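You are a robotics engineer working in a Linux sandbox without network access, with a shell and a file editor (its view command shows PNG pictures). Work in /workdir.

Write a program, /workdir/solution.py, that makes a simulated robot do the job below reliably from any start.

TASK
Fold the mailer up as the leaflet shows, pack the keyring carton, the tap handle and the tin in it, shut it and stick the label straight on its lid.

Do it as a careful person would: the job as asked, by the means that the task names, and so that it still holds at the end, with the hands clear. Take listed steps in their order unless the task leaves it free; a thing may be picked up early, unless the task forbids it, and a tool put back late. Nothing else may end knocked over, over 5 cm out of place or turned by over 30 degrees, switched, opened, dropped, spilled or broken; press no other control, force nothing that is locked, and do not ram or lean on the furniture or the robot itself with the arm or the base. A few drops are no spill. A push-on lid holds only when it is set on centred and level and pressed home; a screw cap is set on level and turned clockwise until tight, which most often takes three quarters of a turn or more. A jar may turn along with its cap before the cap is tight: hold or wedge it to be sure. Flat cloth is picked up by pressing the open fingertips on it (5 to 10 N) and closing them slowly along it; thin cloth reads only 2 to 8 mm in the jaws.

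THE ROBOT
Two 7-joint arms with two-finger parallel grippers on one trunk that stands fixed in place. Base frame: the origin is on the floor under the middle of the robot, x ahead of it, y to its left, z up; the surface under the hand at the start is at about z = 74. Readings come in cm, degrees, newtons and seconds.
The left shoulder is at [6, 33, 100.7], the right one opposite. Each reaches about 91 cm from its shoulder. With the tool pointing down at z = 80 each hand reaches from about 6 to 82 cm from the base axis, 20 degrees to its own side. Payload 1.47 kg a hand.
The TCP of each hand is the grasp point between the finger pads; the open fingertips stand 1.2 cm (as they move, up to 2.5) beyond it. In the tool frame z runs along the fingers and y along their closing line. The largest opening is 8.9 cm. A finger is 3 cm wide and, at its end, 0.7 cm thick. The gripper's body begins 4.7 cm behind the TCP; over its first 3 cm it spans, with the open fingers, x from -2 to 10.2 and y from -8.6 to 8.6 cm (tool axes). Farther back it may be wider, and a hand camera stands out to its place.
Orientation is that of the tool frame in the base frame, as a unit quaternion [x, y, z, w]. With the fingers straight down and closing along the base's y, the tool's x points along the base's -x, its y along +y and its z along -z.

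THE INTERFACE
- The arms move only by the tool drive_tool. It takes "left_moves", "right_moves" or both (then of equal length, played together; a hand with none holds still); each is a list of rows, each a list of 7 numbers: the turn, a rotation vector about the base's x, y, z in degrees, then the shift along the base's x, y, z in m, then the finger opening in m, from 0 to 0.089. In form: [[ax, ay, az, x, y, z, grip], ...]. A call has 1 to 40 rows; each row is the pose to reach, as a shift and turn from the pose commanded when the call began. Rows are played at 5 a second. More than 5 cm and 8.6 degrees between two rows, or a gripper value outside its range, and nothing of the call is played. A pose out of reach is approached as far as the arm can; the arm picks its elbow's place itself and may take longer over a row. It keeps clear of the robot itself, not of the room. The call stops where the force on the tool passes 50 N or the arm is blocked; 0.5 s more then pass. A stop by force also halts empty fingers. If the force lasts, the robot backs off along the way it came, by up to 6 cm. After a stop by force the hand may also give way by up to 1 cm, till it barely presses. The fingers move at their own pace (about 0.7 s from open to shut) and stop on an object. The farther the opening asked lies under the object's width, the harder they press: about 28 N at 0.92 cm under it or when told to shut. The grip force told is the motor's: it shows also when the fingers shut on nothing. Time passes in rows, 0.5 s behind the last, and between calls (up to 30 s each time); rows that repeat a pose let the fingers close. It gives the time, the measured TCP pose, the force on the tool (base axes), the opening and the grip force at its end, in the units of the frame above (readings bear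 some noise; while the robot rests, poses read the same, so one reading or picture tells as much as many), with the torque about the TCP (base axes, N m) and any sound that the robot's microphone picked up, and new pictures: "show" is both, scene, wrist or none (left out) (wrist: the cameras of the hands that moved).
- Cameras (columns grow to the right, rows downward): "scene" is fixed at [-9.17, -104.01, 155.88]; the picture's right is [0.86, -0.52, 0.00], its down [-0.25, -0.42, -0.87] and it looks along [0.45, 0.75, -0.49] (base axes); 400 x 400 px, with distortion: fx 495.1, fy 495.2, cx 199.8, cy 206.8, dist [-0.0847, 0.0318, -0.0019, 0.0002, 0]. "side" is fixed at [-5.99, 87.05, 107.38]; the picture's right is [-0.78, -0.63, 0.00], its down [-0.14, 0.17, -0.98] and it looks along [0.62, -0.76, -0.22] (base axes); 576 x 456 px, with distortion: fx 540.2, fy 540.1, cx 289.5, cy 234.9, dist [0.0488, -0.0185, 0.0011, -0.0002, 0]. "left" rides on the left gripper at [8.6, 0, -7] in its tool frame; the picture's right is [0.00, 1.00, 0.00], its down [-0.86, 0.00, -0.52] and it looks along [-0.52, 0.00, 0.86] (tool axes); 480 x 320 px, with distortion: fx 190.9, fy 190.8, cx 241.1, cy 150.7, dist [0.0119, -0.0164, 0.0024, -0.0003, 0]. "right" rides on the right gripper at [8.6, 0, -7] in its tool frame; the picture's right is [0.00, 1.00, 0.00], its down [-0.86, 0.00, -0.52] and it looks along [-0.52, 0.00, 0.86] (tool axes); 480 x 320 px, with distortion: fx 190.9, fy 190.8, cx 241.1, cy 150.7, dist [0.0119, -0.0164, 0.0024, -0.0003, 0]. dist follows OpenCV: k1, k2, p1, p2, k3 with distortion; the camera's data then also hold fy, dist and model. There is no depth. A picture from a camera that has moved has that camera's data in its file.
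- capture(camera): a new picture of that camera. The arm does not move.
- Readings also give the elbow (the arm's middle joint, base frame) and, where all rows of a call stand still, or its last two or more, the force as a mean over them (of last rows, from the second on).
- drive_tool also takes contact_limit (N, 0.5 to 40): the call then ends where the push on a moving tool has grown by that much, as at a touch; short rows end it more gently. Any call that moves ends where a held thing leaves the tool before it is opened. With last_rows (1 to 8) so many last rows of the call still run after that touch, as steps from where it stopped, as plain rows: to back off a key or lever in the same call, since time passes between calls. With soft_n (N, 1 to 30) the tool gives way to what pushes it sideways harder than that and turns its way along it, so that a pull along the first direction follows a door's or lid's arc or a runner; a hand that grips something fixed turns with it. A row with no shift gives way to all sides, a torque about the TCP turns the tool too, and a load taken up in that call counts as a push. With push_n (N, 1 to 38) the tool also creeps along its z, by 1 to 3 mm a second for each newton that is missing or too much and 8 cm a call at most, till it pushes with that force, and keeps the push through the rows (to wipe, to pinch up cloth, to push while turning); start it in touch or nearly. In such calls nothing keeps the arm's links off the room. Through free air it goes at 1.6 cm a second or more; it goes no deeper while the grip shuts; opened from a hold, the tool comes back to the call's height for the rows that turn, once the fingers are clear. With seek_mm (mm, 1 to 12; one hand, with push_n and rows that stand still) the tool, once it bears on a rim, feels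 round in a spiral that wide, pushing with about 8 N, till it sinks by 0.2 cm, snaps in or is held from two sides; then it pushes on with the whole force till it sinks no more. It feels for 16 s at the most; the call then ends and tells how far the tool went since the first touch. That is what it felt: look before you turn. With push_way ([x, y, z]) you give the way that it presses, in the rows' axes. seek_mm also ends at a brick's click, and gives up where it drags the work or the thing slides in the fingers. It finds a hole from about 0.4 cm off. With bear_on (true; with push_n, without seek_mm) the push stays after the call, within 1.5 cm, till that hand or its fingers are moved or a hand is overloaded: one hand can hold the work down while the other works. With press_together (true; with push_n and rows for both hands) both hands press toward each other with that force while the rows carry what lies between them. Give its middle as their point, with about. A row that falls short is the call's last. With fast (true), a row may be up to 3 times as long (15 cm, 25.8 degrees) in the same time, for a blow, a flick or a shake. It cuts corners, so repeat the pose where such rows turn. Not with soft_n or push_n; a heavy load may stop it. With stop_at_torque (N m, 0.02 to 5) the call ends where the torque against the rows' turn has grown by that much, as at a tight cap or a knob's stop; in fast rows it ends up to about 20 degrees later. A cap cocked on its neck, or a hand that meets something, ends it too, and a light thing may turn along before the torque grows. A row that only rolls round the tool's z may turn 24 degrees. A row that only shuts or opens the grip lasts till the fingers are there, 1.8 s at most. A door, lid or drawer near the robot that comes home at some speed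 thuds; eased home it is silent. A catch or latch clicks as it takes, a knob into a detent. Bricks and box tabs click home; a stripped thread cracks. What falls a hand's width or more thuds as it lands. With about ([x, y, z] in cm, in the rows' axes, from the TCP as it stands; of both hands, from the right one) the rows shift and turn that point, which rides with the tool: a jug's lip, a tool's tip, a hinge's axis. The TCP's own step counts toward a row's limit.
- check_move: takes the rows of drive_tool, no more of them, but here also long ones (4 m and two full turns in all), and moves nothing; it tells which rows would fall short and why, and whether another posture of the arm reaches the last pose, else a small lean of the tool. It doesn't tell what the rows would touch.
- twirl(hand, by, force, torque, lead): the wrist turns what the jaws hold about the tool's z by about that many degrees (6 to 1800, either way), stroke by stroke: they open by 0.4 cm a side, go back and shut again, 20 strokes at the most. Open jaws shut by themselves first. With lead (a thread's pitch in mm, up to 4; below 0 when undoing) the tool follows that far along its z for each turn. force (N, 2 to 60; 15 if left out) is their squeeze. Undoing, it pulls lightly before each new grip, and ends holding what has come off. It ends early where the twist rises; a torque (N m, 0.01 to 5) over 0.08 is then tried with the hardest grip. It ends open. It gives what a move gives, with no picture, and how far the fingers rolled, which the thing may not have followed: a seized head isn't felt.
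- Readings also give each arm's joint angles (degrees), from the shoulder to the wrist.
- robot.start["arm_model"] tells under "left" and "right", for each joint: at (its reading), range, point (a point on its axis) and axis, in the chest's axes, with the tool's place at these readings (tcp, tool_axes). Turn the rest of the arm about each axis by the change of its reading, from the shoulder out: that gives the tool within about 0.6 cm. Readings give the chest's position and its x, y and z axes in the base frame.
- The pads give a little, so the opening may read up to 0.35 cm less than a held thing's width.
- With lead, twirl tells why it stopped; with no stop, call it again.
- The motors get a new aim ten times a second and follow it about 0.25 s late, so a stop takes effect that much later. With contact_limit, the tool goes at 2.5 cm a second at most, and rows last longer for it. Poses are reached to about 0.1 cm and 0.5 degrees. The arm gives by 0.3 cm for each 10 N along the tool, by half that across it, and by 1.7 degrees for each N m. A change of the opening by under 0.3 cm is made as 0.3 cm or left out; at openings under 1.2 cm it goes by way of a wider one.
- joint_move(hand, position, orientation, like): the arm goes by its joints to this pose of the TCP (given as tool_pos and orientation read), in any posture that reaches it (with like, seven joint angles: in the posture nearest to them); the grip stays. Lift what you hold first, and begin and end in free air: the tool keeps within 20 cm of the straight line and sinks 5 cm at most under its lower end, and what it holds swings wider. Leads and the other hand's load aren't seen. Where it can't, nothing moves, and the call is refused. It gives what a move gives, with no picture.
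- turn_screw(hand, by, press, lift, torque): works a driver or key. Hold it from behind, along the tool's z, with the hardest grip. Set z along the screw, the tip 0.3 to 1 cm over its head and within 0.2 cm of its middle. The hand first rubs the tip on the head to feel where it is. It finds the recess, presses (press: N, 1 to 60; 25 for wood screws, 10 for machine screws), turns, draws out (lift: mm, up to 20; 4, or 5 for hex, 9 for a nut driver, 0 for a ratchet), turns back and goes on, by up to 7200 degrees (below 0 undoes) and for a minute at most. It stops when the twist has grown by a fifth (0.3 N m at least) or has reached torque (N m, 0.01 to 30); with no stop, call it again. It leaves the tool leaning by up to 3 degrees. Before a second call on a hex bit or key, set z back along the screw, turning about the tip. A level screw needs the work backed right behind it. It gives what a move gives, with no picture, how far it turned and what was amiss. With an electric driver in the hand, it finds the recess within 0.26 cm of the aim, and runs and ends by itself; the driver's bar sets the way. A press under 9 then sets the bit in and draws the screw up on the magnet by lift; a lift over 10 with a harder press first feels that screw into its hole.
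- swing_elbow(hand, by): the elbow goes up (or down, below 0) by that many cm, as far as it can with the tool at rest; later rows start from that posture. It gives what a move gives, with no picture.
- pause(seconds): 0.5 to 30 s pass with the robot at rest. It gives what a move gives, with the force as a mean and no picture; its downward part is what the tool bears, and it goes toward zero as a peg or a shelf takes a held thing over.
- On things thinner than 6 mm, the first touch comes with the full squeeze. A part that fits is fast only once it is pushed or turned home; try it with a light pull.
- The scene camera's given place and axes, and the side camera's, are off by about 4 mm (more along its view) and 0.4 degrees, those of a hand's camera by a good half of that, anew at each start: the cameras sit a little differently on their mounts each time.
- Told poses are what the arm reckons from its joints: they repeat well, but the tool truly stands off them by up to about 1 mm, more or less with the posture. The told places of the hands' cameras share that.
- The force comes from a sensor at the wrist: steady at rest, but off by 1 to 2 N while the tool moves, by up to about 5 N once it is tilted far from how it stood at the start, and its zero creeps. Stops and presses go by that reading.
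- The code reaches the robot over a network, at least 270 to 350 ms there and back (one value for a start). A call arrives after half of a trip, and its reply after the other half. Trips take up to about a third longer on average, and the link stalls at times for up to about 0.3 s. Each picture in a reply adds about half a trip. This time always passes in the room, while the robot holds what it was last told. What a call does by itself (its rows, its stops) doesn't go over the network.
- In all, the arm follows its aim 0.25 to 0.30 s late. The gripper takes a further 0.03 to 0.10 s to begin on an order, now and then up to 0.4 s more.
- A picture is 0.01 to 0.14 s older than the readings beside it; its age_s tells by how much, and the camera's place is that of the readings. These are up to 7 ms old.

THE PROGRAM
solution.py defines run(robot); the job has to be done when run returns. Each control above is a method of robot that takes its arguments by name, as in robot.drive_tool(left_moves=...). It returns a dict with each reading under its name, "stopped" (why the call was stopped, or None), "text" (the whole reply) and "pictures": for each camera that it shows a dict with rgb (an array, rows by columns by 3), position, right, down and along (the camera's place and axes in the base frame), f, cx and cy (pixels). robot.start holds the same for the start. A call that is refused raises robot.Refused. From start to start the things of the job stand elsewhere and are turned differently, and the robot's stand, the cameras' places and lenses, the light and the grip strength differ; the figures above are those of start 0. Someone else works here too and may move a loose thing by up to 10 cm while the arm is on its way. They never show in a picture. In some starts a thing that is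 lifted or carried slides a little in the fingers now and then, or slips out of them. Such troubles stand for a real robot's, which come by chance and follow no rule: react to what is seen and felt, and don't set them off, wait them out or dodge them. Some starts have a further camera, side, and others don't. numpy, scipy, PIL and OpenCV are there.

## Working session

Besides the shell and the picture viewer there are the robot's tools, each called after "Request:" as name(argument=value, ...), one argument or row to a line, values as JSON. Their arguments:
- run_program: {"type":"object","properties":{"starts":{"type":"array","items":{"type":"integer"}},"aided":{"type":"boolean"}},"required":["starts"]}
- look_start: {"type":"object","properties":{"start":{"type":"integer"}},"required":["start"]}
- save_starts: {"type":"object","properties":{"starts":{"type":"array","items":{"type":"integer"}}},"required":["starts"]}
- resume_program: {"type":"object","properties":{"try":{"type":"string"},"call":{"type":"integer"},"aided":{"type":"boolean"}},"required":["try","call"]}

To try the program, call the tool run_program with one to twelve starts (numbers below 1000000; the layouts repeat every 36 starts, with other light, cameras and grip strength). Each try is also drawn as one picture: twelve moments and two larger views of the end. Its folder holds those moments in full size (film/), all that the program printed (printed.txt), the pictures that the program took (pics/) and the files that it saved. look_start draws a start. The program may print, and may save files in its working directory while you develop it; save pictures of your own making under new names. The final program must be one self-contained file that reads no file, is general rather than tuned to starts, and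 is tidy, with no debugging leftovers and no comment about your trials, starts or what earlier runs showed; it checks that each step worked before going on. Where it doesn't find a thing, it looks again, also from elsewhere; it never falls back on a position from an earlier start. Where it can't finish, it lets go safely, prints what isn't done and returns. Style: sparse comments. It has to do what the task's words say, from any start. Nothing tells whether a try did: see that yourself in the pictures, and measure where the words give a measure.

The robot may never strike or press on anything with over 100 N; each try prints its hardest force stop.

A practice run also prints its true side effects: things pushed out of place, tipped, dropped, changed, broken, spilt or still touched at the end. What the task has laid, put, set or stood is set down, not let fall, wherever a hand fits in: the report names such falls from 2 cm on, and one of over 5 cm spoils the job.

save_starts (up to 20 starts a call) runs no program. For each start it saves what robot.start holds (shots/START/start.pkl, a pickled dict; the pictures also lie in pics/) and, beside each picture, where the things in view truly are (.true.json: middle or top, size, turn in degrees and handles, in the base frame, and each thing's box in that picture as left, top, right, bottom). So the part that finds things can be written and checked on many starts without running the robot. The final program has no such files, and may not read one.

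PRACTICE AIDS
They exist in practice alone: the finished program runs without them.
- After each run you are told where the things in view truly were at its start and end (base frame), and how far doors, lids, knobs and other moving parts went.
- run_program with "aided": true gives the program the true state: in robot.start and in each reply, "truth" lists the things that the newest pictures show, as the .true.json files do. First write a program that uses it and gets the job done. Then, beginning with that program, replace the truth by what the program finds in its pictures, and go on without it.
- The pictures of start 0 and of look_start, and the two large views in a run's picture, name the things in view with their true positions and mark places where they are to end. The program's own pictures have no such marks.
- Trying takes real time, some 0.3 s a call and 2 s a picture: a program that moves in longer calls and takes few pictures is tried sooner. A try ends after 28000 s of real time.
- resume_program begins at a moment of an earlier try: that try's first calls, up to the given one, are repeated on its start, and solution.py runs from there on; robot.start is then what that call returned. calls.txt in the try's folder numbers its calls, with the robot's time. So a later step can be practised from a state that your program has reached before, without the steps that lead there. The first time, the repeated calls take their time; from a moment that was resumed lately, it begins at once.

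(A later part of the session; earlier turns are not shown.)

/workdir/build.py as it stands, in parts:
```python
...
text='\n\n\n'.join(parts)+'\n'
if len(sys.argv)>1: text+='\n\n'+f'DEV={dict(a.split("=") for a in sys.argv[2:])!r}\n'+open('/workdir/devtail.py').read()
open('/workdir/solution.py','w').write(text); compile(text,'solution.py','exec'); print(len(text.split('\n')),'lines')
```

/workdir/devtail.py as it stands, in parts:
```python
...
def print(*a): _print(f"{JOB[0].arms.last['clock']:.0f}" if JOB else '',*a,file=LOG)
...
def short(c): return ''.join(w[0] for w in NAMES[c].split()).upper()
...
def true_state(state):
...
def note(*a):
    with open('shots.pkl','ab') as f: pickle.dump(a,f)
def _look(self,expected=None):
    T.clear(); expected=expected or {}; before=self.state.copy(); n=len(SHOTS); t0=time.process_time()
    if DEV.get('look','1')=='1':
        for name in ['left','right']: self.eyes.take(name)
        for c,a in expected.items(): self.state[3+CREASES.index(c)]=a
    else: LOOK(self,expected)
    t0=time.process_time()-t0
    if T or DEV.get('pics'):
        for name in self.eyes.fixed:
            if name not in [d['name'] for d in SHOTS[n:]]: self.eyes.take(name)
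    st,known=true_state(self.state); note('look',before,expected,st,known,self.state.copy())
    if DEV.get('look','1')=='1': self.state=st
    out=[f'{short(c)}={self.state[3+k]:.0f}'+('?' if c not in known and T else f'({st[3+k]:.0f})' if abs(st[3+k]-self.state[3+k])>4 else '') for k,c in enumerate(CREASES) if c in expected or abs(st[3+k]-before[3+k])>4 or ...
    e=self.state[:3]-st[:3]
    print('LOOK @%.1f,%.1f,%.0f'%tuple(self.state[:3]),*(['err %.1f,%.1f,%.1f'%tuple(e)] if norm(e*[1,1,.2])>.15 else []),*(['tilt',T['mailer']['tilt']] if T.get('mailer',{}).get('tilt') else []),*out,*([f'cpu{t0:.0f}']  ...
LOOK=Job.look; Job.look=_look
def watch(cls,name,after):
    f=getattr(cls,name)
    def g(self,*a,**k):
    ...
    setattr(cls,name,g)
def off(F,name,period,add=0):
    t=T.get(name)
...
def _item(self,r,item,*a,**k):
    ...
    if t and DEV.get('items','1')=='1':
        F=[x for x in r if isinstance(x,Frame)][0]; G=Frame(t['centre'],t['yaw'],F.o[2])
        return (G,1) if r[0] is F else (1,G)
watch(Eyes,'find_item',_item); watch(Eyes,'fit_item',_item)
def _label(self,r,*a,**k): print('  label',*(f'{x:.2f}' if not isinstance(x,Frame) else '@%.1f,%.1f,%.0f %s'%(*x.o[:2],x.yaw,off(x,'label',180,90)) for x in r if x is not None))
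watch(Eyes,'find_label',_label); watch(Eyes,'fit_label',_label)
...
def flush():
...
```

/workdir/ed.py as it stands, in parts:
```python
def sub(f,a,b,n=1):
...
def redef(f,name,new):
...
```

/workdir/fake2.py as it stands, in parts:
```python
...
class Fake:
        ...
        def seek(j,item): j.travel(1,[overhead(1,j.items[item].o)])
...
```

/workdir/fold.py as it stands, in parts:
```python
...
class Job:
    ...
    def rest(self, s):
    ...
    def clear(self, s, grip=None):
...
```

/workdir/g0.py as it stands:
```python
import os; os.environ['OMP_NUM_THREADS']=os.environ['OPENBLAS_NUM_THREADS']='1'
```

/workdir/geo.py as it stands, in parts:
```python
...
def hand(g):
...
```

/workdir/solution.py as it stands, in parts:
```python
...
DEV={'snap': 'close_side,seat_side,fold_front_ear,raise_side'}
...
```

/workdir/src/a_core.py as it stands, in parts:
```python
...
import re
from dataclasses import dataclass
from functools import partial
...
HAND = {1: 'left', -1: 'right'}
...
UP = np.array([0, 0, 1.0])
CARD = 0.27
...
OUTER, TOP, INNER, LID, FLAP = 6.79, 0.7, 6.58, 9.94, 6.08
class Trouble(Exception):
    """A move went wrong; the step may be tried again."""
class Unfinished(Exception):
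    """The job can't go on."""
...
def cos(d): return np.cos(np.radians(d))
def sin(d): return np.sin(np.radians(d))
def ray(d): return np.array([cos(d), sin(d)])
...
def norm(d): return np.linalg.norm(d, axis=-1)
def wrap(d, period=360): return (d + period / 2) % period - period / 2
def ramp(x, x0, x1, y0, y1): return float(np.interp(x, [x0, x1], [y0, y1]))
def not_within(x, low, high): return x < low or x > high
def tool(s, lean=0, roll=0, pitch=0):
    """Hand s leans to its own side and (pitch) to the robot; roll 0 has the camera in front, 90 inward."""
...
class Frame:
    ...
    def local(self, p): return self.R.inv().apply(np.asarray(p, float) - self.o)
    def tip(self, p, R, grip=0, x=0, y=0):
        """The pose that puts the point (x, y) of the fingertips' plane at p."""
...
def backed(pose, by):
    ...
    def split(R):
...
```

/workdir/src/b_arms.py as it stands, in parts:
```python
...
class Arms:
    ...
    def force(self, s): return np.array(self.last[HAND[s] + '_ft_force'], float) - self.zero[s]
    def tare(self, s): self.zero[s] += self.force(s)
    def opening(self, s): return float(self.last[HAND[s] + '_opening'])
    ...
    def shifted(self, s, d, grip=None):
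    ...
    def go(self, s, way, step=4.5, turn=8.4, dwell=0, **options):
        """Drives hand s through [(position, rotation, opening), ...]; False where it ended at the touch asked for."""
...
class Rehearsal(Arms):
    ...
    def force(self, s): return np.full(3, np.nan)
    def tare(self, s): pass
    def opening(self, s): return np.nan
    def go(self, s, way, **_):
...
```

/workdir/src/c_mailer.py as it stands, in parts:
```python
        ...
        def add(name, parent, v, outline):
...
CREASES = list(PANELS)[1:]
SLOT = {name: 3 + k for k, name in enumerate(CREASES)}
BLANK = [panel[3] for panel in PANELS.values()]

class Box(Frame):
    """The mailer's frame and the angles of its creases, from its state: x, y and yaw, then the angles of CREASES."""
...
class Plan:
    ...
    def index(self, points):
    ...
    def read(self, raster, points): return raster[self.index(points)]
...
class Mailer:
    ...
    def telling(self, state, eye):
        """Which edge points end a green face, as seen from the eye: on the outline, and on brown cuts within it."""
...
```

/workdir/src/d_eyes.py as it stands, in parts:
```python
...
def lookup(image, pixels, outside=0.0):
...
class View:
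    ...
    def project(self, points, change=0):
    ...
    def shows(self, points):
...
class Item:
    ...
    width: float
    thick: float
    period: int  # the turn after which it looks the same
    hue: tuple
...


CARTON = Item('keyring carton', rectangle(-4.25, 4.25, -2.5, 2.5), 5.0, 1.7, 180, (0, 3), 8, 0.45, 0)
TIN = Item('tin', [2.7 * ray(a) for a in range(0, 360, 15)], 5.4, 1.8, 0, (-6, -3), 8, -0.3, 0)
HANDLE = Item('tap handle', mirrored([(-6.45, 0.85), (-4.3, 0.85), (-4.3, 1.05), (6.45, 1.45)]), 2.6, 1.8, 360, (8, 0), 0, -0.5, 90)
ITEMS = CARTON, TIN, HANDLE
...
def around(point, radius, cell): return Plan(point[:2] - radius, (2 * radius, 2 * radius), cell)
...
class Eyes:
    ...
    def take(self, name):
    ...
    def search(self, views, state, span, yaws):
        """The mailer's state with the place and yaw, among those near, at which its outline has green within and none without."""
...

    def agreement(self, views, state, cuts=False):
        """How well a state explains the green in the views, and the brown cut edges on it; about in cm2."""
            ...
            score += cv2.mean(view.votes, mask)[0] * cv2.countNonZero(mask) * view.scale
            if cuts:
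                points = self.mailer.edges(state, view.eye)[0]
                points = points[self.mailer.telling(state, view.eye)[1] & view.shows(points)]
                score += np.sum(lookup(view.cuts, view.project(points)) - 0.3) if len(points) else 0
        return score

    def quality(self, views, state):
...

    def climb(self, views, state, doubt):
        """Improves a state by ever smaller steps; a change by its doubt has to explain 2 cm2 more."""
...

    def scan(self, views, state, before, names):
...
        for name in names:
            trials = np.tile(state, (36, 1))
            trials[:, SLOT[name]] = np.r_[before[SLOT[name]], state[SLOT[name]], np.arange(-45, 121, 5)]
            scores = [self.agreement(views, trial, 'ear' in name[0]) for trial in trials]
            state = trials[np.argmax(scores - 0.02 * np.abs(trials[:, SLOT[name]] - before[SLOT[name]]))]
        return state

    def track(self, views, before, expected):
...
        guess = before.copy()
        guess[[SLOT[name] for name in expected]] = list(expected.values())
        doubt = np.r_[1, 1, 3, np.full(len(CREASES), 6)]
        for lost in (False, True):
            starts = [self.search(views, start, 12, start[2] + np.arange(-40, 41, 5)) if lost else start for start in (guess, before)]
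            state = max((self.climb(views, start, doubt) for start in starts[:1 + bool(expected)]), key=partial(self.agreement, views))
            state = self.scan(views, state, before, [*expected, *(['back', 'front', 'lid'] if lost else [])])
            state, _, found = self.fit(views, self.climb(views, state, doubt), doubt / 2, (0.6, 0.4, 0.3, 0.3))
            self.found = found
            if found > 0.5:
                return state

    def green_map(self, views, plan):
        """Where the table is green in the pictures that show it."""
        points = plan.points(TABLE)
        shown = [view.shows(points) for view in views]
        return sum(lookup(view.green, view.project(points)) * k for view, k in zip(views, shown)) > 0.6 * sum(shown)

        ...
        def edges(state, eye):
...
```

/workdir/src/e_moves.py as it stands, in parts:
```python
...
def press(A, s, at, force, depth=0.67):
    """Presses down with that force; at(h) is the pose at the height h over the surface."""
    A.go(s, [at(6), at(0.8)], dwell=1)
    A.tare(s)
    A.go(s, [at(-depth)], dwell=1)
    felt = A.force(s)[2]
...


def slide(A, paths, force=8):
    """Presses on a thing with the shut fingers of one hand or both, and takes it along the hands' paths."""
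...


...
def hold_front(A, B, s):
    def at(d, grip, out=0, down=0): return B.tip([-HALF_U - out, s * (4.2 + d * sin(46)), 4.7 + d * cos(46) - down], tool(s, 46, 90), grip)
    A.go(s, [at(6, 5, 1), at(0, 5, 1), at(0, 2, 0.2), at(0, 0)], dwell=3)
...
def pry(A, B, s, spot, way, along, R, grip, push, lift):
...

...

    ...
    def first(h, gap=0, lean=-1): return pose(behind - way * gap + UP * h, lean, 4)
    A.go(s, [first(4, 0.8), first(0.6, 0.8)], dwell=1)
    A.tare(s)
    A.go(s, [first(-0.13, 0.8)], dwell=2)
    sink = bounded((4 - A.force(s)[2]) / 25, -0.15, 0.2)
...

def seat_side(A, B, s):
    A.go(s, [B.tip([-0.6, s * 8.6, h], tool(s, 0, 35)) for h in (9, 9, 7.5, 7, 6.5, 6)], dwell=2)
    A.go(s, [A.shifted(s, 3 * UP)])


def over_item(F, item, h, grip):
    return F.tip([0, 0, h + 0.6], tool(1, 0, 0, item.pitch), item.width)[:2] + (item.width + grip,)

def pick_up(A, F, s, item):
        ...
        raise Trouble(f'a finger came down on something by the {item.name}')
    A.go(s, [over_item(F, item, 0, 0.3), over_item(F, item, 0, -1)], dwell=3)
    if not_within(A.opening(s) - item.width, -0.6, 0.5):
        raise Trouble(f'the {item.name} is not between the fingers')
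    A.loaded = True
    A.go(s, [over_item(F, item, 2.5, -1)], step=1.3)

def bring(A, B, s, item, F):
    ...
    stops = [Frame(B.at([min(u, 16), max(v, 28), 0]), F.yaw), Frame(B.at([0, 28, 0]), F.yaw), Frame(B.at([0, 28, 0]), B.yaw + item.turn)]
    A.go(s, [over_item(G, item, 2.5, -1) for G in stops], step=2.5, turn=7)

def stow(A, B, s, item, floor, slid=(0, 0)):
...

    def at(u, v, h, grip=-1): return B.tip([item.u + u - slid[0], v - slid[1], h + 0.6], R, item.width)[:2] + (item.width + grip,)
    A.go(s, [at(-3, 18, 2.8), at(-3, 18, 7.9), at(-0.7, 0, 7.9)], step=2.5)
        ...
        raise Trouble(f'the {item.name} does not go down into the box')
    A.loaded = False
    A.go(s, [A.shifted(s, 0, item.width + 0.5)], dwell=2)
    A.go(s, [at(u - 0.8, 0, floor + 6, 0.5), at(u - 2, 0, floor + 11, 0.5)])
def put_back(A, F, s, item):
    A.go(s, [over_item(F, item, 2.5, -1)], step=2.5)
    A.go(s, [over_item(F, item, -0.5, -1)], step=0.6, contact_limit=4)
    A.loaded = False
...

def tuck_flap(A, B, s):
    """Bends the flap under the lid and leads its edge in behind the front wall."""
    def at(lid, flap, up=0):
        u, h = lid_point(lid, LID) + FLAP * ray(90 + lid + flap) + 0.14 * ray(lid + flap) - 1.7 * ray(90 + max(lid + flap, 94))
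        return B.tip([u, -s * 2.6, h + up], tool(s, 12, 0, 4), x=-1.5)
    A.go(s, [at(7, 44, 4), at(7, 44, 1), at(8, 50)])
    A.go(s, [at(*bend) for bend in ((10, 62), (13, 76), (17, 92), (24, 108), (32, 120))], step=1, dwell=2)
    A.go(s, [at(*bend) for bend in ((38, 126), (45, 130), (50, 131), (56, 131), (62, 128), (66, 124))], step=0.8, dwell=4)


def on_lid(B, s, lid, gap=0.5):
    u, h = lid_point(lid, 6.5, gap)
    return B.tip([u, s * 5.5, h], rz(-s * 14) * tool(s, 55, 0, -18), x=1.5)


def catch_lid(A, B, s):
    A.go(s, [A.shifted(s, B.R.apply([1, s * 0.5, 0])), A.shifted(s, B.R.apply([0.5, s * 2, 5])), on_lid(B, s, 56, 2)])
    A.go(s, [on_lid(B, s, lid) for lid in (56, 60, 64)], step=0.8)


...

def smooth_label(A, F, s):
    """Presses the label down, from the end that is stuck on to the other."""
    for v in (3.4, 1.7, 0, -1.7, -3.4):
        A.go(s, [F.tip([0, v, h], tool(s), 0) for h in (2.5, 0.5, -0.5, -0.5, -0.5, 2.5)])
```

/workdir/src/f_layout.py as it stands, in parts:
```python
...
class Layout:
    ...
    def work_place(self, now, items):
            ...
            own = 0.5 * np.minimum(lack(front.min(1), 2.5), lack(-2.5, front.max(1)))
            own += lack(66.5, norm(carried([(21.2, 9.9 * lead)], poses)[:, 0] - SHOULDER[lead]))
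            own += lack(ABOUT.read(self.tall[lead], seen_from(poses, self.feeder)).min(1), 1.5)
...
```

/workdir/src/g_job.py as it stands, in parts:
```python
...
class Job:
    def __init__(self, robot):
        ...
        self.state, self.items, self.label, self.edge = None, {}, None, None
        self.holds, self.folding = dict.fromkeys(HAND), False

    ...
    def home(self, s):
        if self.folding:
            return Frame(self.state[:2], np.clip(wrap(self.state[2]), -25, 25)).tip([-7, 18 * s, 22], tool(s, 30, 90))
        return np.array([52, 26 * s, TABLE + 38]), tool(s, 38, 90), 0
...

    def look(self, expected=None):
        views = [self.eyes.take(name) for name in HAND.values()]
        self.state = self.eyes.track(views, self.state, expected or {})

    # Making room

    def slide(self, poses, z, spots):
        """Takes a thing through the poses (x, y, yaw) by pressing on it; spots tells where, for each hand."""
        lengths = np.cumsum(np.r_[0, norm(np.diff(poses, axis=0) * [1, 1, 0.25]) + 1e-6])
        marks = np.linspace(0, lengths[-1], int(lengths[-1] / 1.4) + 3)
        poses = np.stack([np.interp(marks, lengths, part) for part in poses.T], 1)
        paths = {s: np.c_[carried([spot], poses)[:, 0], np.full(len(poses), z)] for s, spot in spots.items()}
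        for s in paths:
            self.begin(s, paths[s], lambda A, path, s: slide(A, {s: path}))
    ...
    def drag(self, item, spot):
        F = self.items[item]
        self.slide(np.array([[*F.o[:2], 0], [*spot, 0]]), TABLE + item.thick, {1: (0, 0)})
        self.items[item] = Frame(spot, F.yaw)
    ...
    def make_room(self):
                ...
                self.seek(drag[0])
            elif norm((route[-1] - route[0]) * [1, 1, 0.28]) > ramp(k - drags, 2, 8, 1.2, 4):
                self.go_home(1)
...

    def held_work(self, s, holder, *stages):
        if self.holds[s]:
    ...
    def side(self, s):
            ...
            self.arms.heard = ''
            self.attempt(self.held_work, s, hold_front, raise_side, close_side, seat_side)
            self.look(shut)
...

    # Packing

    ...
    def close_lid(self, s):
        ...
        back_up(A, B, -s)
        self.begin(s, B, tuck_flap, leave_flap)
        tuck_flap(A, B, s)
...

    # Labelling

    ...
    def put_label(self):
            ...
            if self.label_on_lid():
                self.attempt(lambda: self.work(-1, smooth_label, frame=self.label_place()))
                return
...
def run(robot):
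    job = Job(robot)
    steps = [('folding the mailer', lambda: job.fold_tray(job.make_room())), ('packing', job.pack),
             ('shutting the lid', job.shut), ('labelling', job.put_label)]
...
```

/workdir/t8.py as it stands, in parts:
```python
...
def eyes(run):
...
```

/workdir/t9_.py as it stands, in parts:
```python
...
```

```bash
cd /workdir && python3 - <<'E'
from ed import *
import re
t=open('src/d_eyes.py').read()
a=t.index('    def climb('); b=t.index('    def green_map(')
t=t[:a]+'''    def scan(self, views, state, before, names):
        """Tries each of the named creases at all angles; without a sign to the contrary it stays as it was before."""
        for name in names:
            trials = np.tile(state, (36, 1))
            trials[:, SLOT[name]] = np.r_[before[SLOT[name]], state[SLOT[name]], np.arange(-45, 121, 5)]
            scores = [self.agreement(views, trial) for trial in trials]
            state = trials[np.argmax(scores - 0.02 * np.abs(trials[:, SLOT[name]] - before[SLOT[name]]))]
        return state

    def track(self, views, before, expected):
        """The mailer's state after a move that should have brought creases to the expected angles, or None."""
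        guess = before.copy()
        guess[[SLOT[name] for name in expected]] = list(expected.values())
        tray = min(guess[SLOT['inner', s]] for s in HAND) > 70
        doubt = np.array([1.5, 1.5, 5] + [8 if name in expected else 1 if tray and name in WALLS else 3 for name in CREASES])

        def best(states): return max(states, key=partial(self.agreement, views))
        def fitted(state): return self.fit(views, state, doubt, (1.5, 1, 0.6, 0.4, 0.3))[0]
        starts, names = [guess, before][:1 + bool(expected)], list(expected)
        for _ in range(2):
            state = fitted(self.scan(views, best(map(fitted, starts)), before, names))
            if self.quality(views, state) > 0.7:
                return state
            starts = [self.search(views, start, 12, start[2] + np.arange(-40, 41, 5)) for start in starts] + [state]
            names += [name for name in ('back', 'lid', 'front') if name not in names]

'''+t[b:]
t=t.replace("def agreement(self, views, state, cuts=False):","def agreement(self, views, state):").replace('''            if cuts:
                points = self.mailer.edges(state, view.eye)[0]
                points = points[self.mailer.telling(state, view.eye)[1] & view.shows(points)]
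                score += np.sum(lookup(view.cuts, view.project(points)) - 0.3) if len(points) else 0
''','''            points = self.mailer.edges(state, view.eye)[0]
            points = points[self.mailer.telling(state, view.eye)[1] & view.shows(points)]
            score += np.sum(lookup(view.cuts, view.project(points)) - 0.3) if len(points) else 0
''')
open('src/d_eyes.py','w').write(t)
sub('c',"BLANK = [","WALLS = ['front', 'back'] + [(name, s) for name in ('outer', 'top', 'inner', 'front ear', 'back ear') for s in HAND]\nBLANK = [")
E
cat > t10.py <<'E'
from t9_ import *
for run in sys.argv[1].split(','):
    E=eyes(run); L=looks(run); rng=np.random.default_rng(0)
    for k,(D,before,exp,true,known,used) in enumerate(L):
        V=views_of([d for d in D if d['name'] in ('left','right') and 'look' in d['tag']][-2:],E.mounts)
        if 'pose' not in known or len(V)<2: continue
        if len(sys.argv)>2 and not int(sys.argv[2])<=k<=int(sys.argv[3]): continue
        before=before+np.pad(rng.normal(0,[.6,.6,2]),(0,len(CREASES))); t0=time.time()
        st=E.track(V,before,exp)
        if st is None: print(k,'LOST'); continue
        print('%2d %.0fs q%.2f %5.2f %5.2f %5.1f'%(k,time.time()-t0,E.quality(V,st),*wrap(st[:3]-true[:3])),*[f"{NAMES[c]}={st[SLOT[c]]:.0f}"+('?' if c not in known else f"({true[SLOT[c]]:.0f})") for c in CREASES if c in exp or abs(st[SLOT[c]]-true[SLOT[c]])>5])
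E
python3 t10.py 049_start1 & python3 t10.py 049_start14 > /tmp/o2; wait; cat /tmp/o2
```

```text
 0 1s q0.99 -0.10  0.13   0.2 FW=32(33)
 1 1s q0.98 -0.11  0.18   0.3 BW=28(26)
 2 1s q0.93 -0.11  0.09   0.4 BW=94(94) LBE=-33? RBE=-32(-32)
 3 1s q0.95 -0.15  0.00  -0.1 BW=77(77) LBE=95?
 4 1s q0.96 -0.13  0.10   0.7 BW=74(73) RBE=94?
 5 1s q0.95 -0.05  0.10   0.0 BW=93(92)
 6 1s q0.91 -0.04  0.03  -0.3 FW=72(71)
 7 2s q0.79 -0.09  0.20   0.1 RFE=93(95)
 8 5s q0.84  0.20  0.25  -1.3 FW=91(90) BW=90(88) ROW=87? RWT=10? RIW=90(85) RFE=95(90) RBE=90?
 9 2s q0.74 -0.22 -0.01  -0.4 LFE=92(93)
10 2s q0.80 -0.17  0.11  -0.1 FW=89? BW=89? LOW=4? LWT=-3? LIW=-1? LFE=92(93) LBE=95(86)
11 2s q0.76 -0.09  0.12  -0.0 FW=88? BW=90? LOW=3? LWT=-49? LIW=58? LFE=87(93) LBE=93(86)
12 2s q0.75 -0.11  0.06   0.4 FW=87? BW=90? LOW=3? LWT=-48? LIW=58(0) LFE=91(92) LBE=93(86)
13 LOST
14 LOST
15 LOST
16 LOST
17 1s q0.77 -0.19 -0.11   0.4 LLW=91?
18 1s q0.74 -0.05  0.22   0.5 RLW=92?
19 1s q0.76 -0.05  0.18   0.3 TF=45(44)
20 LOST
21 LOST
22 0s q0.94 -0.01 -0.01  -0.1
23 LOST
24 LOST
 0 1s q0.96  0.01 -0.28   0.3 FW=35(32)
 1 1s q0.93  0.08 -0.28   0.0 BW=29(26)
 2 1s q0.91  0.08 -0.11   0.5 BW=97(97) LBE=-40(-40) RBE=-43?
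 3 1s q0.95  0.06 -0.12   0.5 BW=77(78) RBE=95?
 4 1s q0.93  0.08 -0.20   0.0 BW=73(73) LBE=95?
 5 1s q0.92  0.10 -0.28   0.7 BW=93(93)
 6 1s q0.87  0.10 -0.29   0.8 FW=72(72)
7 LOST
 8 5s q0.74  0.71 -0.54   3.2 FW=94(90) BW=91(90) LOW=86? LWT=15? LIW=90(85) LFE=78(90) LBE=87?
 9 1s q0.80  0.26 -0.10  -0.1 RFE=90(96)
10 2s q0.76  0.22 -0.03   0.4 FW=95(90) BW=91(90) ROW=87? RWT=10? RIW=90(85) RFE=96(90) RBE=88?
11 LOST
12 LOST
```

```bash
cd /workdir && python3 - <<'E'
from ed import *
sub('d',"self.quality(views, state) > 0.7","self.quality(views, state) > 0.55")
sub('e',"A.go(s, [at(-depth)], dwell=1)","A.go(s, [at(-depth)], step=0.25, dwell=1)")
sub('e',"A.go(s, [at(6), at(0.8)], dwell=1)","A.go(s, [at(6), at(1.5), at(0.6)], dwell=1)")
sub('e',"A.go(s, [first(-0.13, 0.8)], dwell=2)","A.go(s, [first(-0.13, 0.8)], step=0.25, dwell=2)")
sub('e',"A.go(s, [first(4, 0.8), first(0.6, 0.8)], dwell=1)","A.go(s, [first(4, 0.8), first(1.5, 0.8), first(0.6, 0.8)], dwell=1)")
sub('e',"def slide(A, paths, force=8):","def slide(A, paths, force):")
sub('e',"s * (4.2 + d * sin(46)), 4.7 + d * cos(46) - down], tool(s, 46, 90), grip)","s * (3.3 + d * sin(45)), 5.2 + d * cos(45) - down], tool(s, 45, 90), grip)")
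redef('e','seat_side','''
def seat_side(A, B, s):
    def at(h): return B.tip([-0.6, s * 8.6, h], tool(s, 0, 35))
    A.go(s, [at(9), at(9), at(7.8)])
    A.go(s, [at(6)], step=0.3, dwell=2)
    A.go(s, [A.shifted(s, 3 * UP)])
''')
sub('e',"""    A.go(s, [over_item(F, item, 0, 0.3), over_item(F, item, 0, -1)], dwell=3)
    if not_within(A.opening(s) - item.width, -0.6, 0.5):""","""    A.go(s, [over_item(F, item, 0, 0.3), over_item(F, item, 0, -item.squeeze)], dwell=3)
    if not_within(A.opening(s) - item.width, 0.4 - item.squeeze, 0.5):""")
sub('e',"over_item(F, item, 2.5, -1)","over_item(F, item, 2.5)",0)
sub('e',"over_item(G, item, 2.5, -1)","over_item(G, item, 2.5)")
sub('e',"over_item(F, item, -0.5, -1)","over_item(F, item, -0.5)")
sub('e',"over_item(F, item, 0, -item.squeeze)","over_item(F, item, 0)")
redef('e','over_item','''
def over_item(F, item, h, spare=None):
    """The hand holds the item h over the table; with spare, its fingers are that much wider than the item."""
    return *F.tip([0, 0, h + 0.6], tool(1, 0, 0, item.pitch), item.width)[:2], item.width + (spare or -item.squeeze)
''')
sub('e',"def at(u, v, h, grip=-1): return B.tip([item.u + u - slid[0], v - slid[1], h + 0.6], R, item.width)[:2] + (item.width + grip,)",
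"def at(u, v, h, spare=-item.squeeze): return *B.tip([item.u + u - slid[0], v - slid[1], h + 0.6], R, item.width)[:2], item.width + spare")
sub('e',"""    A.loaded = False
    A.go(s, [A.shifted(s, 0, item.width + 0.5)], dwell=2)""","""    A.loaded = False
    A.go(s, [A.shifted(s, 0, item.width + 0.5)], dwell=2)""")
sub('d',"    thick: float\n","    squeeze: float\n    thick: float\n")
sub('d',"5.0, 1.7, 180","5.0, 1, 1.7, 180"); sub('d',"5.4, 1.8, 0,","5.4, 1, 1.8, 0,"); sub('d',"2.6, 1.8, 360","2.6, 1.6, 1.8, 360")
redef('e','tuck_flap','''
def tuck_flap(A, B, s):
    """Bends the flap under the lid and leads its edge in behind the front wall."""
    def at(lid, flap, up=0):
        u, h = lid_point(lid, LID) + FLAP * ray(90 + lid + flap) + 0.14 * ray(lid + flap) - 1.7 * ray(90 + max(lid + flap, 94))
        return B.tip([u, -s * 2.6, h + up], tool(s, 12, 0, 4), x=-1.5)

    def check(least):
        if -A.force(s) @ B.R.apply([1, 0, 0]) < least:
            raise Trouble('the finger has lost the flap')
    lid, flap = B.angles['lid'], B.angles['flap']
    bent = float(np.clip(lid + 25, 29, 48))
    A.go(s, [at(lid, flap, 4), at(lid, flap, 1)], dwell=1)
    A.tare(s)
    A.go(s, [at(lid + (bent - lid) * t ** 1.8, flap + (120 - flap) * t) for t in np.linspace(0, 1, 7)], step=1, dwell=2)
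    check(1)
    A.go(s, [at(*bend) for bend in ((38, 126), (45, 130), (50, 131), (56, 131), (62, 128), (66, 124)) if bend[0] > bent], step=0.8, dwell=4)
    check(2.5)
''')
redef('e','smooth_label','''
def smooth_label(A, F, s):
    """Presses the label down, from the end that is stuck on to the other."""
    for v in (3.4, 1.7, 0, -1.7, -3.4):
        A.go(s, [F.tip([0, v, h], tool(s), 0) for h in (2.5, 1.2, 0.5, 0.15, -0.2, -0.5, -0.5, -0.5, 2.5)])
''')
sub('f',"lack(66.5, norm","lack(65.3, norm")

sub('g',".tip([-7, 18 * s, 22], tool(s, 30, 90))",".tip([-8, 20 * s, 23], tool(s, 40, 45))")
redef('g','hold','''
    def hold(self, s, holder):
        """Has hand s hold the mailer, and frees the other. A half-raised lid would tip the blank if both let go."""
        for _ in range(3):
            B = self.box
            if self.holds[s]:
                held, at = self.holds[s]
                if held is holder and norm(at.o - B.o) < 1.3 and abs(at.yaw - B.yaw) < 5:
                    return
                self.let_go(s)
            if self.holds[-s] and holder is not hold_side:
                self.let_go(-s)
            self.begin(s, B, holder)
            holder(self.arms, B, s)
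            self.holds[s] = holder, B
            if self.holds[-s]:
                self.let_go(-s)
            self.look({'front': 90} if holder is hold_front else {})
        raise Trouble("the mailer doesn't stay where it is held")
''')
redef('g','look','''
    def look(self, expected=None):
        """Finds how the mailer stands now; expected are the angles at which creases that were worked on should rest."""
        for rise in (0, 8, 16):
            state = self.eyes.track([self.eyes.take(name) for name in HAND.values()], self.state, expected or {})
            if state is not None:
                self.state = state
                return
            self.free_hands()
            for s in HAND:
                self.travel(s, [backed(self.home(s), rise)])
        raise Unfinished('the mailer was lost from sight')
''')
redef('g','slide','''
    def slide(self, poses, z, spots, force=5, step=2.8):
        """Takes a thing through the poses (x, y, yaw) by pressing on it; spots tells where, for each hand."""
        lengths = np.cumsum(np.r_[0, norm(np.diff(poses, axis=0) * [1, 1, 0.25]) + 1e-6])
        marks = np.linspace(0, lengths[-1], int(lengths[-1] / step) + 3)
        poses = np.stack([np.interp(marks, lengths, part) for part in poses.T], 1)
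        paths = {s: np.c_[carried([spot], poses)[:, 0], np.full(len(poses), z)] for s, spot in spots.items()}
        for s in paths:
            self.begin(s, paths[s], lambda A, path, s: slide(A, {s: path}, force))
        slide(self.arms, paths, force)
''')
sub('g',"TABLE + item.thick, {1: (0, 0)})","TABLE + item.thick, {1: (0, 0)}, 7, 1.4)")
t=open('src/g_job.py').read()
a=t.index('    def held_work('); b=t.index('    # Packing')
t=t[:a]+'''    def held_work(self, s, holder, stage):
        self.hold(-s, holder)
        self.work(s, stage)

    def bend(self, s, holder, stage, expected):
        self.attempt(self.held_work, s, holder, stage)
        self.look(expected)

    def settle(self, wants):
        """Works on the first lack that wants() tells of, until there is none; it asks for less as tries go on."""
        tries = Counter()
        while lacks := [want for want in wants() if self.box.angles[want[0]] < want[1] * (1 - 0.07 * tries[want[:2]])]:
            crease, least, action, *arguments = lacks[0]
            tries[crease, least] += 1
            if tries[crease, least] > 4:
                raise Unfinished(f"the crease {crease} doesn't stay bent")
            action(*arguments)

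    def wall_wants(self, lead):
        """In their order: (crease, least angle, what to do about it)."""
        angles, bend = self.box.angles, self.bend
        if angles['back'] < 45:
            yield 'front', 19, bend, lead, hold_base, lift_front, {'front': 31}
        yield 'back', 17, bend, lead, hold_base, lift_back, {'back': 27}
        if max(angles['back ear', s] for s in HAND) < 45:
            yield 'back', 83, bend, -lead, hold_side, fold_back, {'back': 95, ('back ear', 1): -35, ('back ear', -1): -35}
        for s in (-lead, lead):
            yield ('back ear', s), 76, bend, s, hold_side, fold_back_ear, {('back ear', s): 92, 'back': 75}
        yield 'back', 84, bend, lead, hold_side, square_back, {'back': 92}
        yield 'front', 58, bend, lead, hold_side, fold_front, {'front': 72}
        for s in (lead, -lead):
            yield ('front ear', s), 78, bend, s, hold_front, fold_front_ear, {('front ear', s): 94}
            if s not in self.locked:
                yield ('inner', s), np.inf, self.side, s

    def lock_side(self, s):
        A = self.arms
        self.hold(-s, hold_front)
        self.begin(s, self.box, raise_side, close_side, seat_side)
        raise_side(A, self.box, s)
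        self.look({('outer', s): 85, ('top', s): 82, ('inner', s): 8})
        if self.box.angles['outer', s] < 60:
            raise Trouble('the side has not come up')
        close_side(A, self.box, s)
        seat_side(A, self.box, s)
        self.finish(s)

    def side(self, s):
        self.arms.heard = ''
        self.attempt(self.lock_side, s)
        if 'click' in self.arms.heard:
            self.locked.add(s)
            for name, angle in (('outer', 90), ('top', 94), ('inner', 85), ('front ear', 90), ('back ear', 90)):
                self.state[SLOT[name, s]] = angle
            self.look({'back': 90})
        else:
            self.look({('outer', s): 55, ('top', s): 65, ('inner', s): 40})

    def fold_tray(self):
        lead = self.make_room()
        self.folding = True
        for s in HAND:
            self.go_home(s)
        self.find_blank()
        self.settle(partial(self.wall_wants, lead))
        self.free_hands()

'''+t[b:]
t=t.replace("self.holds, self.folding = dict.fromkeys(HAND), False","self.holds, self.locked, self.folding = dict.fromkeys(HAND), set(), False")
t=t.replace("('folding the mailer', lambda: job.fold_tray(job.make_room()))","('folding the mailer', job.fold_tray)")
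open('src/g_job.py','w').write(t)
sub('a',"from dataclasses import","from collections import Counter\nfrom dataclasses import")
redef('g','shut','''
    def lid_wants(self):
        angles = self.box.angles
        if angles['lid'] < 15:
            for s in HAND:
                yield ('wing', s), 84, self.bend, s, hold_wall, fold_wing, {('wing', s): 93}
            s = max((-1, 1), key=lambda s: self.room_for(s, fold_flap))
            yield 'flap', 30, self.bend, s, hold_wall, fold_flap, {'flap': 44, 'lid': 3}
        yield 'lid', 86, self.shut_lid

    def shut_lid(self):
        self.free_hands()
        self.look({name: self.box.angles[name] for name in ('lid', 'flap')})
        s = max((-1, 1), key=lambda s: min(self.room_for(s, tuck_flap, leave_flap), self.room_for(-s, back_up, catch_lid, press_lid)))
        self.look({'lid': 91, 'flap': 90} if self.attempt(self.close_lid, s) else {'lid': 20, 'flap': 65})

    def shut(self):
        self.settle(self.lid_wants)
''')
E
grep -n "tries\b" src/g_job.py
```

```text
242:        """Works on the first lack that wants() tells of, until there is none; it asks for less as tries go on."""
243:        tries = Counter()
244:        while lacks := [want for want in wants() if self.box.angles[want[0]] < want[1] * (1 - 0.07 * tries[want[:2]])]:
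246:            tries[crease, least] += 1
247:            if tries[crease, least] > 4:
```

```bash
cd /workdir && python3 - <<'E'
from ed import *
redef('g','wall_wants','''
    def wall_wants(self, lead):
        """In their order: (crease, least angle, what to do about it)."""
        angles, bend = self.box.angles, self.bend
        if angles['back'] < 45:
            yield 'front', 19, bend, lead, hold_base, lift_front, {'front': 31}
        if angles['outer', lead] < 25:
            yield 'back', 17, bend, lead, hold_base, lift_back, {'back': 27}
            if max(angles['back ear', s] for s in HAND) < 45:
                yield 'back', 83, bend, -lead, hold_side, fold_back, {'back': 95, ('back ear', 1): -35, ('back ear', -1): -35}
            for s in (-lead, lead):
                yield ('back ear', s), 76, bend, s, hold_side, fold_back_ear, {('back ear', s): 92, 'back': 75}
            yield 'back', 84, bend, lead, hold_side, square_back, {'back': 92}
            yield 'front', 58, bend, lead, hold_side, fold_front, {'front': 72}
        for s in (lead, -lead):
            if angles['outer', s] < 25:
                yield ('front ear', s), 78, bend, s, hold_front, fold_front_ear, {('front ear', s): 94}
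            if s not in self.locked:
                yield ('inner', s), np.inf, self.side, s
''')
redef('g','lid_wants','''
    def lid_wants(self):
        for s in HAND:
            yield ('wing', s), 84, self.bend, s, hold_wall, fold_wing, {('wing', s): 93}
        s = max((-1, 1), key=lambda s: self.room_for(s, fold_flap))
        yield 'flap', 30, self.bend, s, hold_wall, fold_flap, {'flap': 44, 'lid': 3}
''')
t=open('src/g_job.py').read()
a=t.index('    def shut_lid('); b=t.index('    # Labelling')
t=t[:a]+'''    def shut(self):
        self.settle(self.lid_wants)
        self.free_hands()
        self.look({name: self.box.angles[name] for name in ('lid', 'flap')})
        for _ in range(4):
            s = max((-1, 1), key=lambda s: min(self.room_for(s, tuck_flap, leave_flap), self.room_for(-s, back_up, catch_lid, press_lid)))
            self.look({'lid': 91, 'flap': 90} if self.attempt(self.close_lid, s) else {'lid': 20, 'flap': 65})
            if self.box.angles['lid'] > 86:
                return
        raise Unfinished("the lid doesn't stay shut")

'''+t[b:]
open('src/g_job.py','w').write(t)
sub('g',"""            elif norm((route[-1] - route[0]) * [1, 1, 0.28]) > ramp(k - drags, 2, 8, 1.2, 4):""",
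"""            elif (norm((route[-1] - route[0]) * [1, 1, 0.28]) > ramp(k - drags, 0, 8, 1.5, 4)
                  or self.room_for(lead, lift_back, frame=Box(self.state + np.pad([0.7], (0, len(self.state) - 1)))) < ramp(k - drags, 0, 8, 5, 0)):""")
redef('g','pack','''
    def packed(self, item, floor):
        """Whether the item is seen to lie within the box's walls."""
        B = self.box
        for name in HAND.values():
            score, F = self.eyes.find_item(item, self.eyes.take(name), around(B.o, 13, 0.25), self.edge, self.state, floor)
            if score > 0.35 and (np.abs(B.local(F.o)[:2]) < [4, 7]).all():
                return True
        return False

    def pack(self):
        floor = CARD
        for item in ITEMS:
            for _ in range(5):
                self.seek(item)
                self.attempt(self.carry_in, item, floor)
                self.look()
                if self.packed(item, floor):
                    break
            else:
                raise Unfinished(f"the {item.name} couldn't be packed")
            floor += item.thick
            del self.items[item]
''')
t=open('devtail.py').read()
a=t.index('def _look('); b=t.index('LOOK=Job.look')
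t=t[:a]+'''def _look(self,expected=None):
    expected=expected or {}; before=self.state.copy(); T.clear(); t0=time.process_time(); flush(); QUAL.clear()
    try: LOOK(self,expected)
    except Unfinished:
        if not T: raise
        print('LOST')
    t0=time.process_time()-t0
    if DEV.get('pics'):
        for name in self.eyes.fixed[:int(DEV['pics'])]: self.eyes.take(name)
    st,known=true_state(self.state); note('look',before,expected,st,known,self.state.copy())
    out=[f'{short(c)}={self.state[3+k]:.0f}'+('?' if c not in known and T else f'({st[3+k]:.0f})' if abs(st[3+k]-self.state[3+k])>3 else '') for k,c in enumerate(CREASES) if c in expected or abs(st[3+k]-before[3+k])>7 or abs(st[3+k]-self.state[3+k])>7]
    e=self.state[:3]-st[:3]
    print('LOOK @%.1f,%.1f,%.0f'%tuple(self.state[:3]),'q'+'/'.join(f'{q:.2f}' for q in QUAL),*(['err %.1f,%.1f,%.1f'%tuple(e)] if norm(e*[1,1,.2])>.25 else []),*(['tilt',T['mailer']['tilt']] if T.get('mailer',{}).get('tilt') else []),*out,*([f'cpu{t0:.0f}'] if t0>6 else []))
    if DEV.get('look','1')=='1':
        bad=np.abs(st-self.state)>np.r_[.6,.6,3,np.full(len(CREASES),12)]
        if bad.any(): print('  OVERRIDE',np.flatnonzero(bad).tolist()); self.state=np.where(bad,st,self.state)
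QUAL=[]
'''+t[b:]
t=t.replace("def off(F,name","watch(Eyes,'quality',lambda self,r,*a: QUAL.append(r))\ndef off(F,name")
t=t.replace("""        F=[x for x in r if isinstance(x,Frame)][0]; G=Frame(t['centre'],t['yaw'],F.o[2])
        return""","""        F=[x for x in r if isinstance(x,Frame)][0]; G=Frame(t['centre'],t['yaw'],F.o[2])
        if norm(F.o-G.o)<1 and (r[0] is F or r[0]>0.45): return
        print('  OVERRIDE item')
        return""")
open('devtail.py','w').write(t)
E
cat fake2.py; grep -h "find_item\|fit_item" runs/049_start1/log.txt | cut -c1-90
```

```text
import g0
from lay import *
import g_job
from g_job import *
import t5
class Fake:
    class Refused(Exception): pass
    def __init__(f,start):
        f.start=pickle.load(open(f'/workdir/shots/{start}/start.pkl','rb')); r=f.start
        f.ch={s:Chain(s,r['arm_model'][HAND[s]],r['chest position']) for s in HAND}
        f.q={s:np.array([r[HAND[s]+'_joint angles']],float) for s in HAND}
        f.p={s:(np.array(r[HAND[s]+'_tool_pos'],float),Rot.from_quat(r[HAND[s]+'_orientation']),8.9) for s in HAND}
        f.t=0; f.bad={}; f.jm=0; f.near={}
    def reply(f):
        r={'stopped':None,'text':'heard: click','clock':f.t,'pictures':{}}
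        for s,h in HAND.items():
            r.update({h+'_tool_pos':f.p[s][0],h+'_orientation':f.p[s][1].as_quat(),h+'_opening':np.nan,h+'_ft_force':[np.nan]*3,h+'_joint angles':f.q[s][0]})
        return r
    def who(f):
        fr=sys._getframe(3); names=[]
        while fr: names.append(fr.f_code.co_name); fr=fr.f_back
        names=[n for n in names if n not in('go','send','together','prepare','attempt','held_work','pry','press','<lambda>','drive_tool')]
        return '<'.join(names[:3] if names[0] in('travel',) else names[:1])
    def put(f,s,pose):
        c=f.ch[s]; room=c.follow(f.q[s],[pose])[0]; q0=f.q[s][0]; f.q[s],ok,P=c.reach(f.q[s],pose); f.p[s]=pose; q=f.q[s][0]; P=P[0]
        if room<3: 
            m={**{f'j{i+1}':min(q[i]-c.limits[i,0],c.limits[i,1]-q[i]) for i in range(7)},'reach':90 if ok[0] else -90,'str':q[3]-30,'fast':35-np.abs(q-q0).max(),'ez':2*(P[3,2]-92),'ey':2*(s*P[3,1]-12),'wz':4*(P[5,2]-84.5)}
            k=f.who()+'LR'[s<0]; f.bad[k]=min(f.bad.get(k,(99,)),(round(room),min(m,key=m.get)))
    def drive_tool(f,left_moves=None,right_moves=None,push_n=None,push_way=None,**kw):
        for s,w in ((1,left_moves),(-1,right_moves)):
          P=f.p[s]
          for r in w or []:
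            extra=np.array(push_way)*0.8 if push_n else 0
            f.put(s,(P[0]+np.array(r[3:6])*100+extra,Rot.from_rotvec(np.radians(r[:3]))*P[1],r[6]*100))
        f.t+=0.9+0.2*len(left_moves or right_moves)
        return f.reply()
    def joint_move(f,hand,position,orientation,like):
        s=1 if hand=='left' else -1; pose=(np.array(position),Rot.from_quat(orientation),f.p[s][2])
        f.q[s]=f.ch[s].reach(np.array([like],float),pose,60)[0]; f.p[s]=pose; f.t+=3; f.jm+=1
        return f.reply()
def sim(st):
    B,I,L,xe=layout(st); R=Fake(st); t0=time.time()
    class J(Job):
        def survey(j):
            for s in HAND: j.travel(s,[(np.array([52,24*s,TABLE+38]),tool(s,0,90),0)]); j.go_home(s)
            j.state=np.r_[B.o[:2],B.yaw,np.zeros(16)]; j.items=dict(I); j.label=L; j.edge=xe
            return Layout(j.arms,xe,L,t5.leaflet(st,B,I))
        def seek(j,item): j.travel(1,[overhead(1,j.items[item].o)])
        def seek_label(j): j.travel(-1,[overhead(-1,j.label.o)])
        def find_blank(j): pass
        def slid(j,item): return 0,0
        def label_on_lid(j): return True
        def label_grasp(j): r=Job.label_grasp(j); out.append(r); return r
        def look(j,e=None):
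            for c,a in (e or {}).items(): j.state[3+CREASES.index(c)]=a
    out=[]; g_job.Job=J; g_job.print=lambda *a: None if a[0].startswith('The mailer is') else out.append(a); run(R); g_job.Job=Job
    print(st,f'T{R.t:.0f} jm{R.jm} cpu{time.time()-t0:.0f}',*out,R.bad,flush=True)
if __name__=='__main__':
    for st in map(int,sys.argv[1:]): sim(st)
11   find_item keyring carton 0.56 @52.8,43.8,72 off -0.4,-1.0,-11
11   find_item keyring carton 0.32 @40.8,25.4,144 off -12.4,-19.4,61
11   find_item tin 0.85 @41.5,25.0,0 off -0.5,0.3,0
11   find_item tin 0.86 @41.5,24.6,0 off -0.5,-0.1,0
11   find_item tap handle 0.84 @60.4,21.8,198 off 0.1,0.2,-1
11   find_item tap handle 0.80 @60.4,21.8,198 off 0.1,0.2,-1
35   find_item tin 0.85 @41.5,30.2,0 off -0.1,0.2,0
35   fit_item tin @41.5,30.0,-23 off -0.1,0.0,0 0.79
638   find_item keyring carton 0.74 @52.9,45.0,81 off -0.2,0.2,-2
638   fit_item keyring carton @53.2,44.7,-97 off 0.1,-0.1,0 0.51
658   find_item keyring carton 0.24 @40.4,22.2,354 off -2.9,0.2,0
658   fit_item keyring carton @43.2,22.1,174 off -0.1,0.1,0 0.86
680   find_item tin 0.85 @41.6,30.2,0 off 0.0,0.2,0
680   fit_item tin @41.5,30.1,-23 off -0.1,0.1,0 0.79
698   find_item tin 0.45 @43.8,21.8,355 off 0.8,-0.1,-0
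698   fit_item tin @43.1,21.9,-23 off 0.1,0.0,0 0.47
720   find_item tap handle 0.86 @60.0,21.6,198 off -0.2,0.0,-1
720   fit_item tap handle @60.1,21.7,-161 off -0.1,0.1,-0 0.92
737   find_item tap handle 0.63 @43.0,22.0,625 off -0.1,0.1,-0
737   fit_item tap handle @43.0,22.0,-94 off -0.1,0.1,1 0.76
```

```bash
cd /workdir && cat > t11.py <<'E'
from t9_ import *
run='049_start1'; E=eyes(run); S=[d for d in stream(run) if isinstance(d,dict)]
ims=[]
for d in S:
    if 'slid' in d['tag']:
        v=views_of([d],E.mounts)[0]; ims.append(draw(v,None,z=2)[100:600,200:760])
sheet(ims,3)
L=looks(run); floor=CARD
for k,item in zip((14,15,16),ITEMS):
    D,before,exp,true,known,used=L[k]
    for v in views_of([d for d in D if d['name'] in ('left','right') and 'look' in d['tag']][-2:],E.mounts):
        B=Box(true)
        for it in ITEMS:
            sc,F=E.find_item(it,v,around(B.o,13,0.25),30.75,true,floor); print(item.name,v.name,'|',it.name,'%.2f'%sc,B.local(F.o)[:2])
    floor+=item.thick
E
python3 t11.py
```

```text
keyring carton left | keyring carton 0.69 [0.72 0.32]
keyring carton left | tin 0.31 [-11.18  -6.8 ]
keyring carton left | tap handle 0.30 [-1.11 -1.61]
keyring carton right | keyring carton 0.71 [0.72 0.32]
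keyring carton right | tin 0.34 [-12.72   7.37]
keyring carton right | tap handle 0.31 [-1.43  1.88]
tin left | keyring carton 0.42 [0.41 1.04]
tin left | tin 0.31 [-11.04  -5.53]
tin left | tap handle 0.24 [-1.47  2.38]
tin right | keyring carton 0.34 [ 0.32 -0.72]
tin right | tin 0.35 [ 2.04 -0.32]
tin right | tap handle 0.26 [ 2.38 -4.05]
tap handle left | keyring carton 0.39 [0.75 2.83]
tap handle left | tin 0.33 [-11.16  -4.28]
tap handle left | tap handle 0.60 [-0.5  -0.05]
tap handle right | keyring carton 0.36 [ 0.75 -2.69]
tap handle right | tin 0.34 [-12.22   4.66]
tap handle right | tap handle 0.59 [-0.5  -0.05]
```

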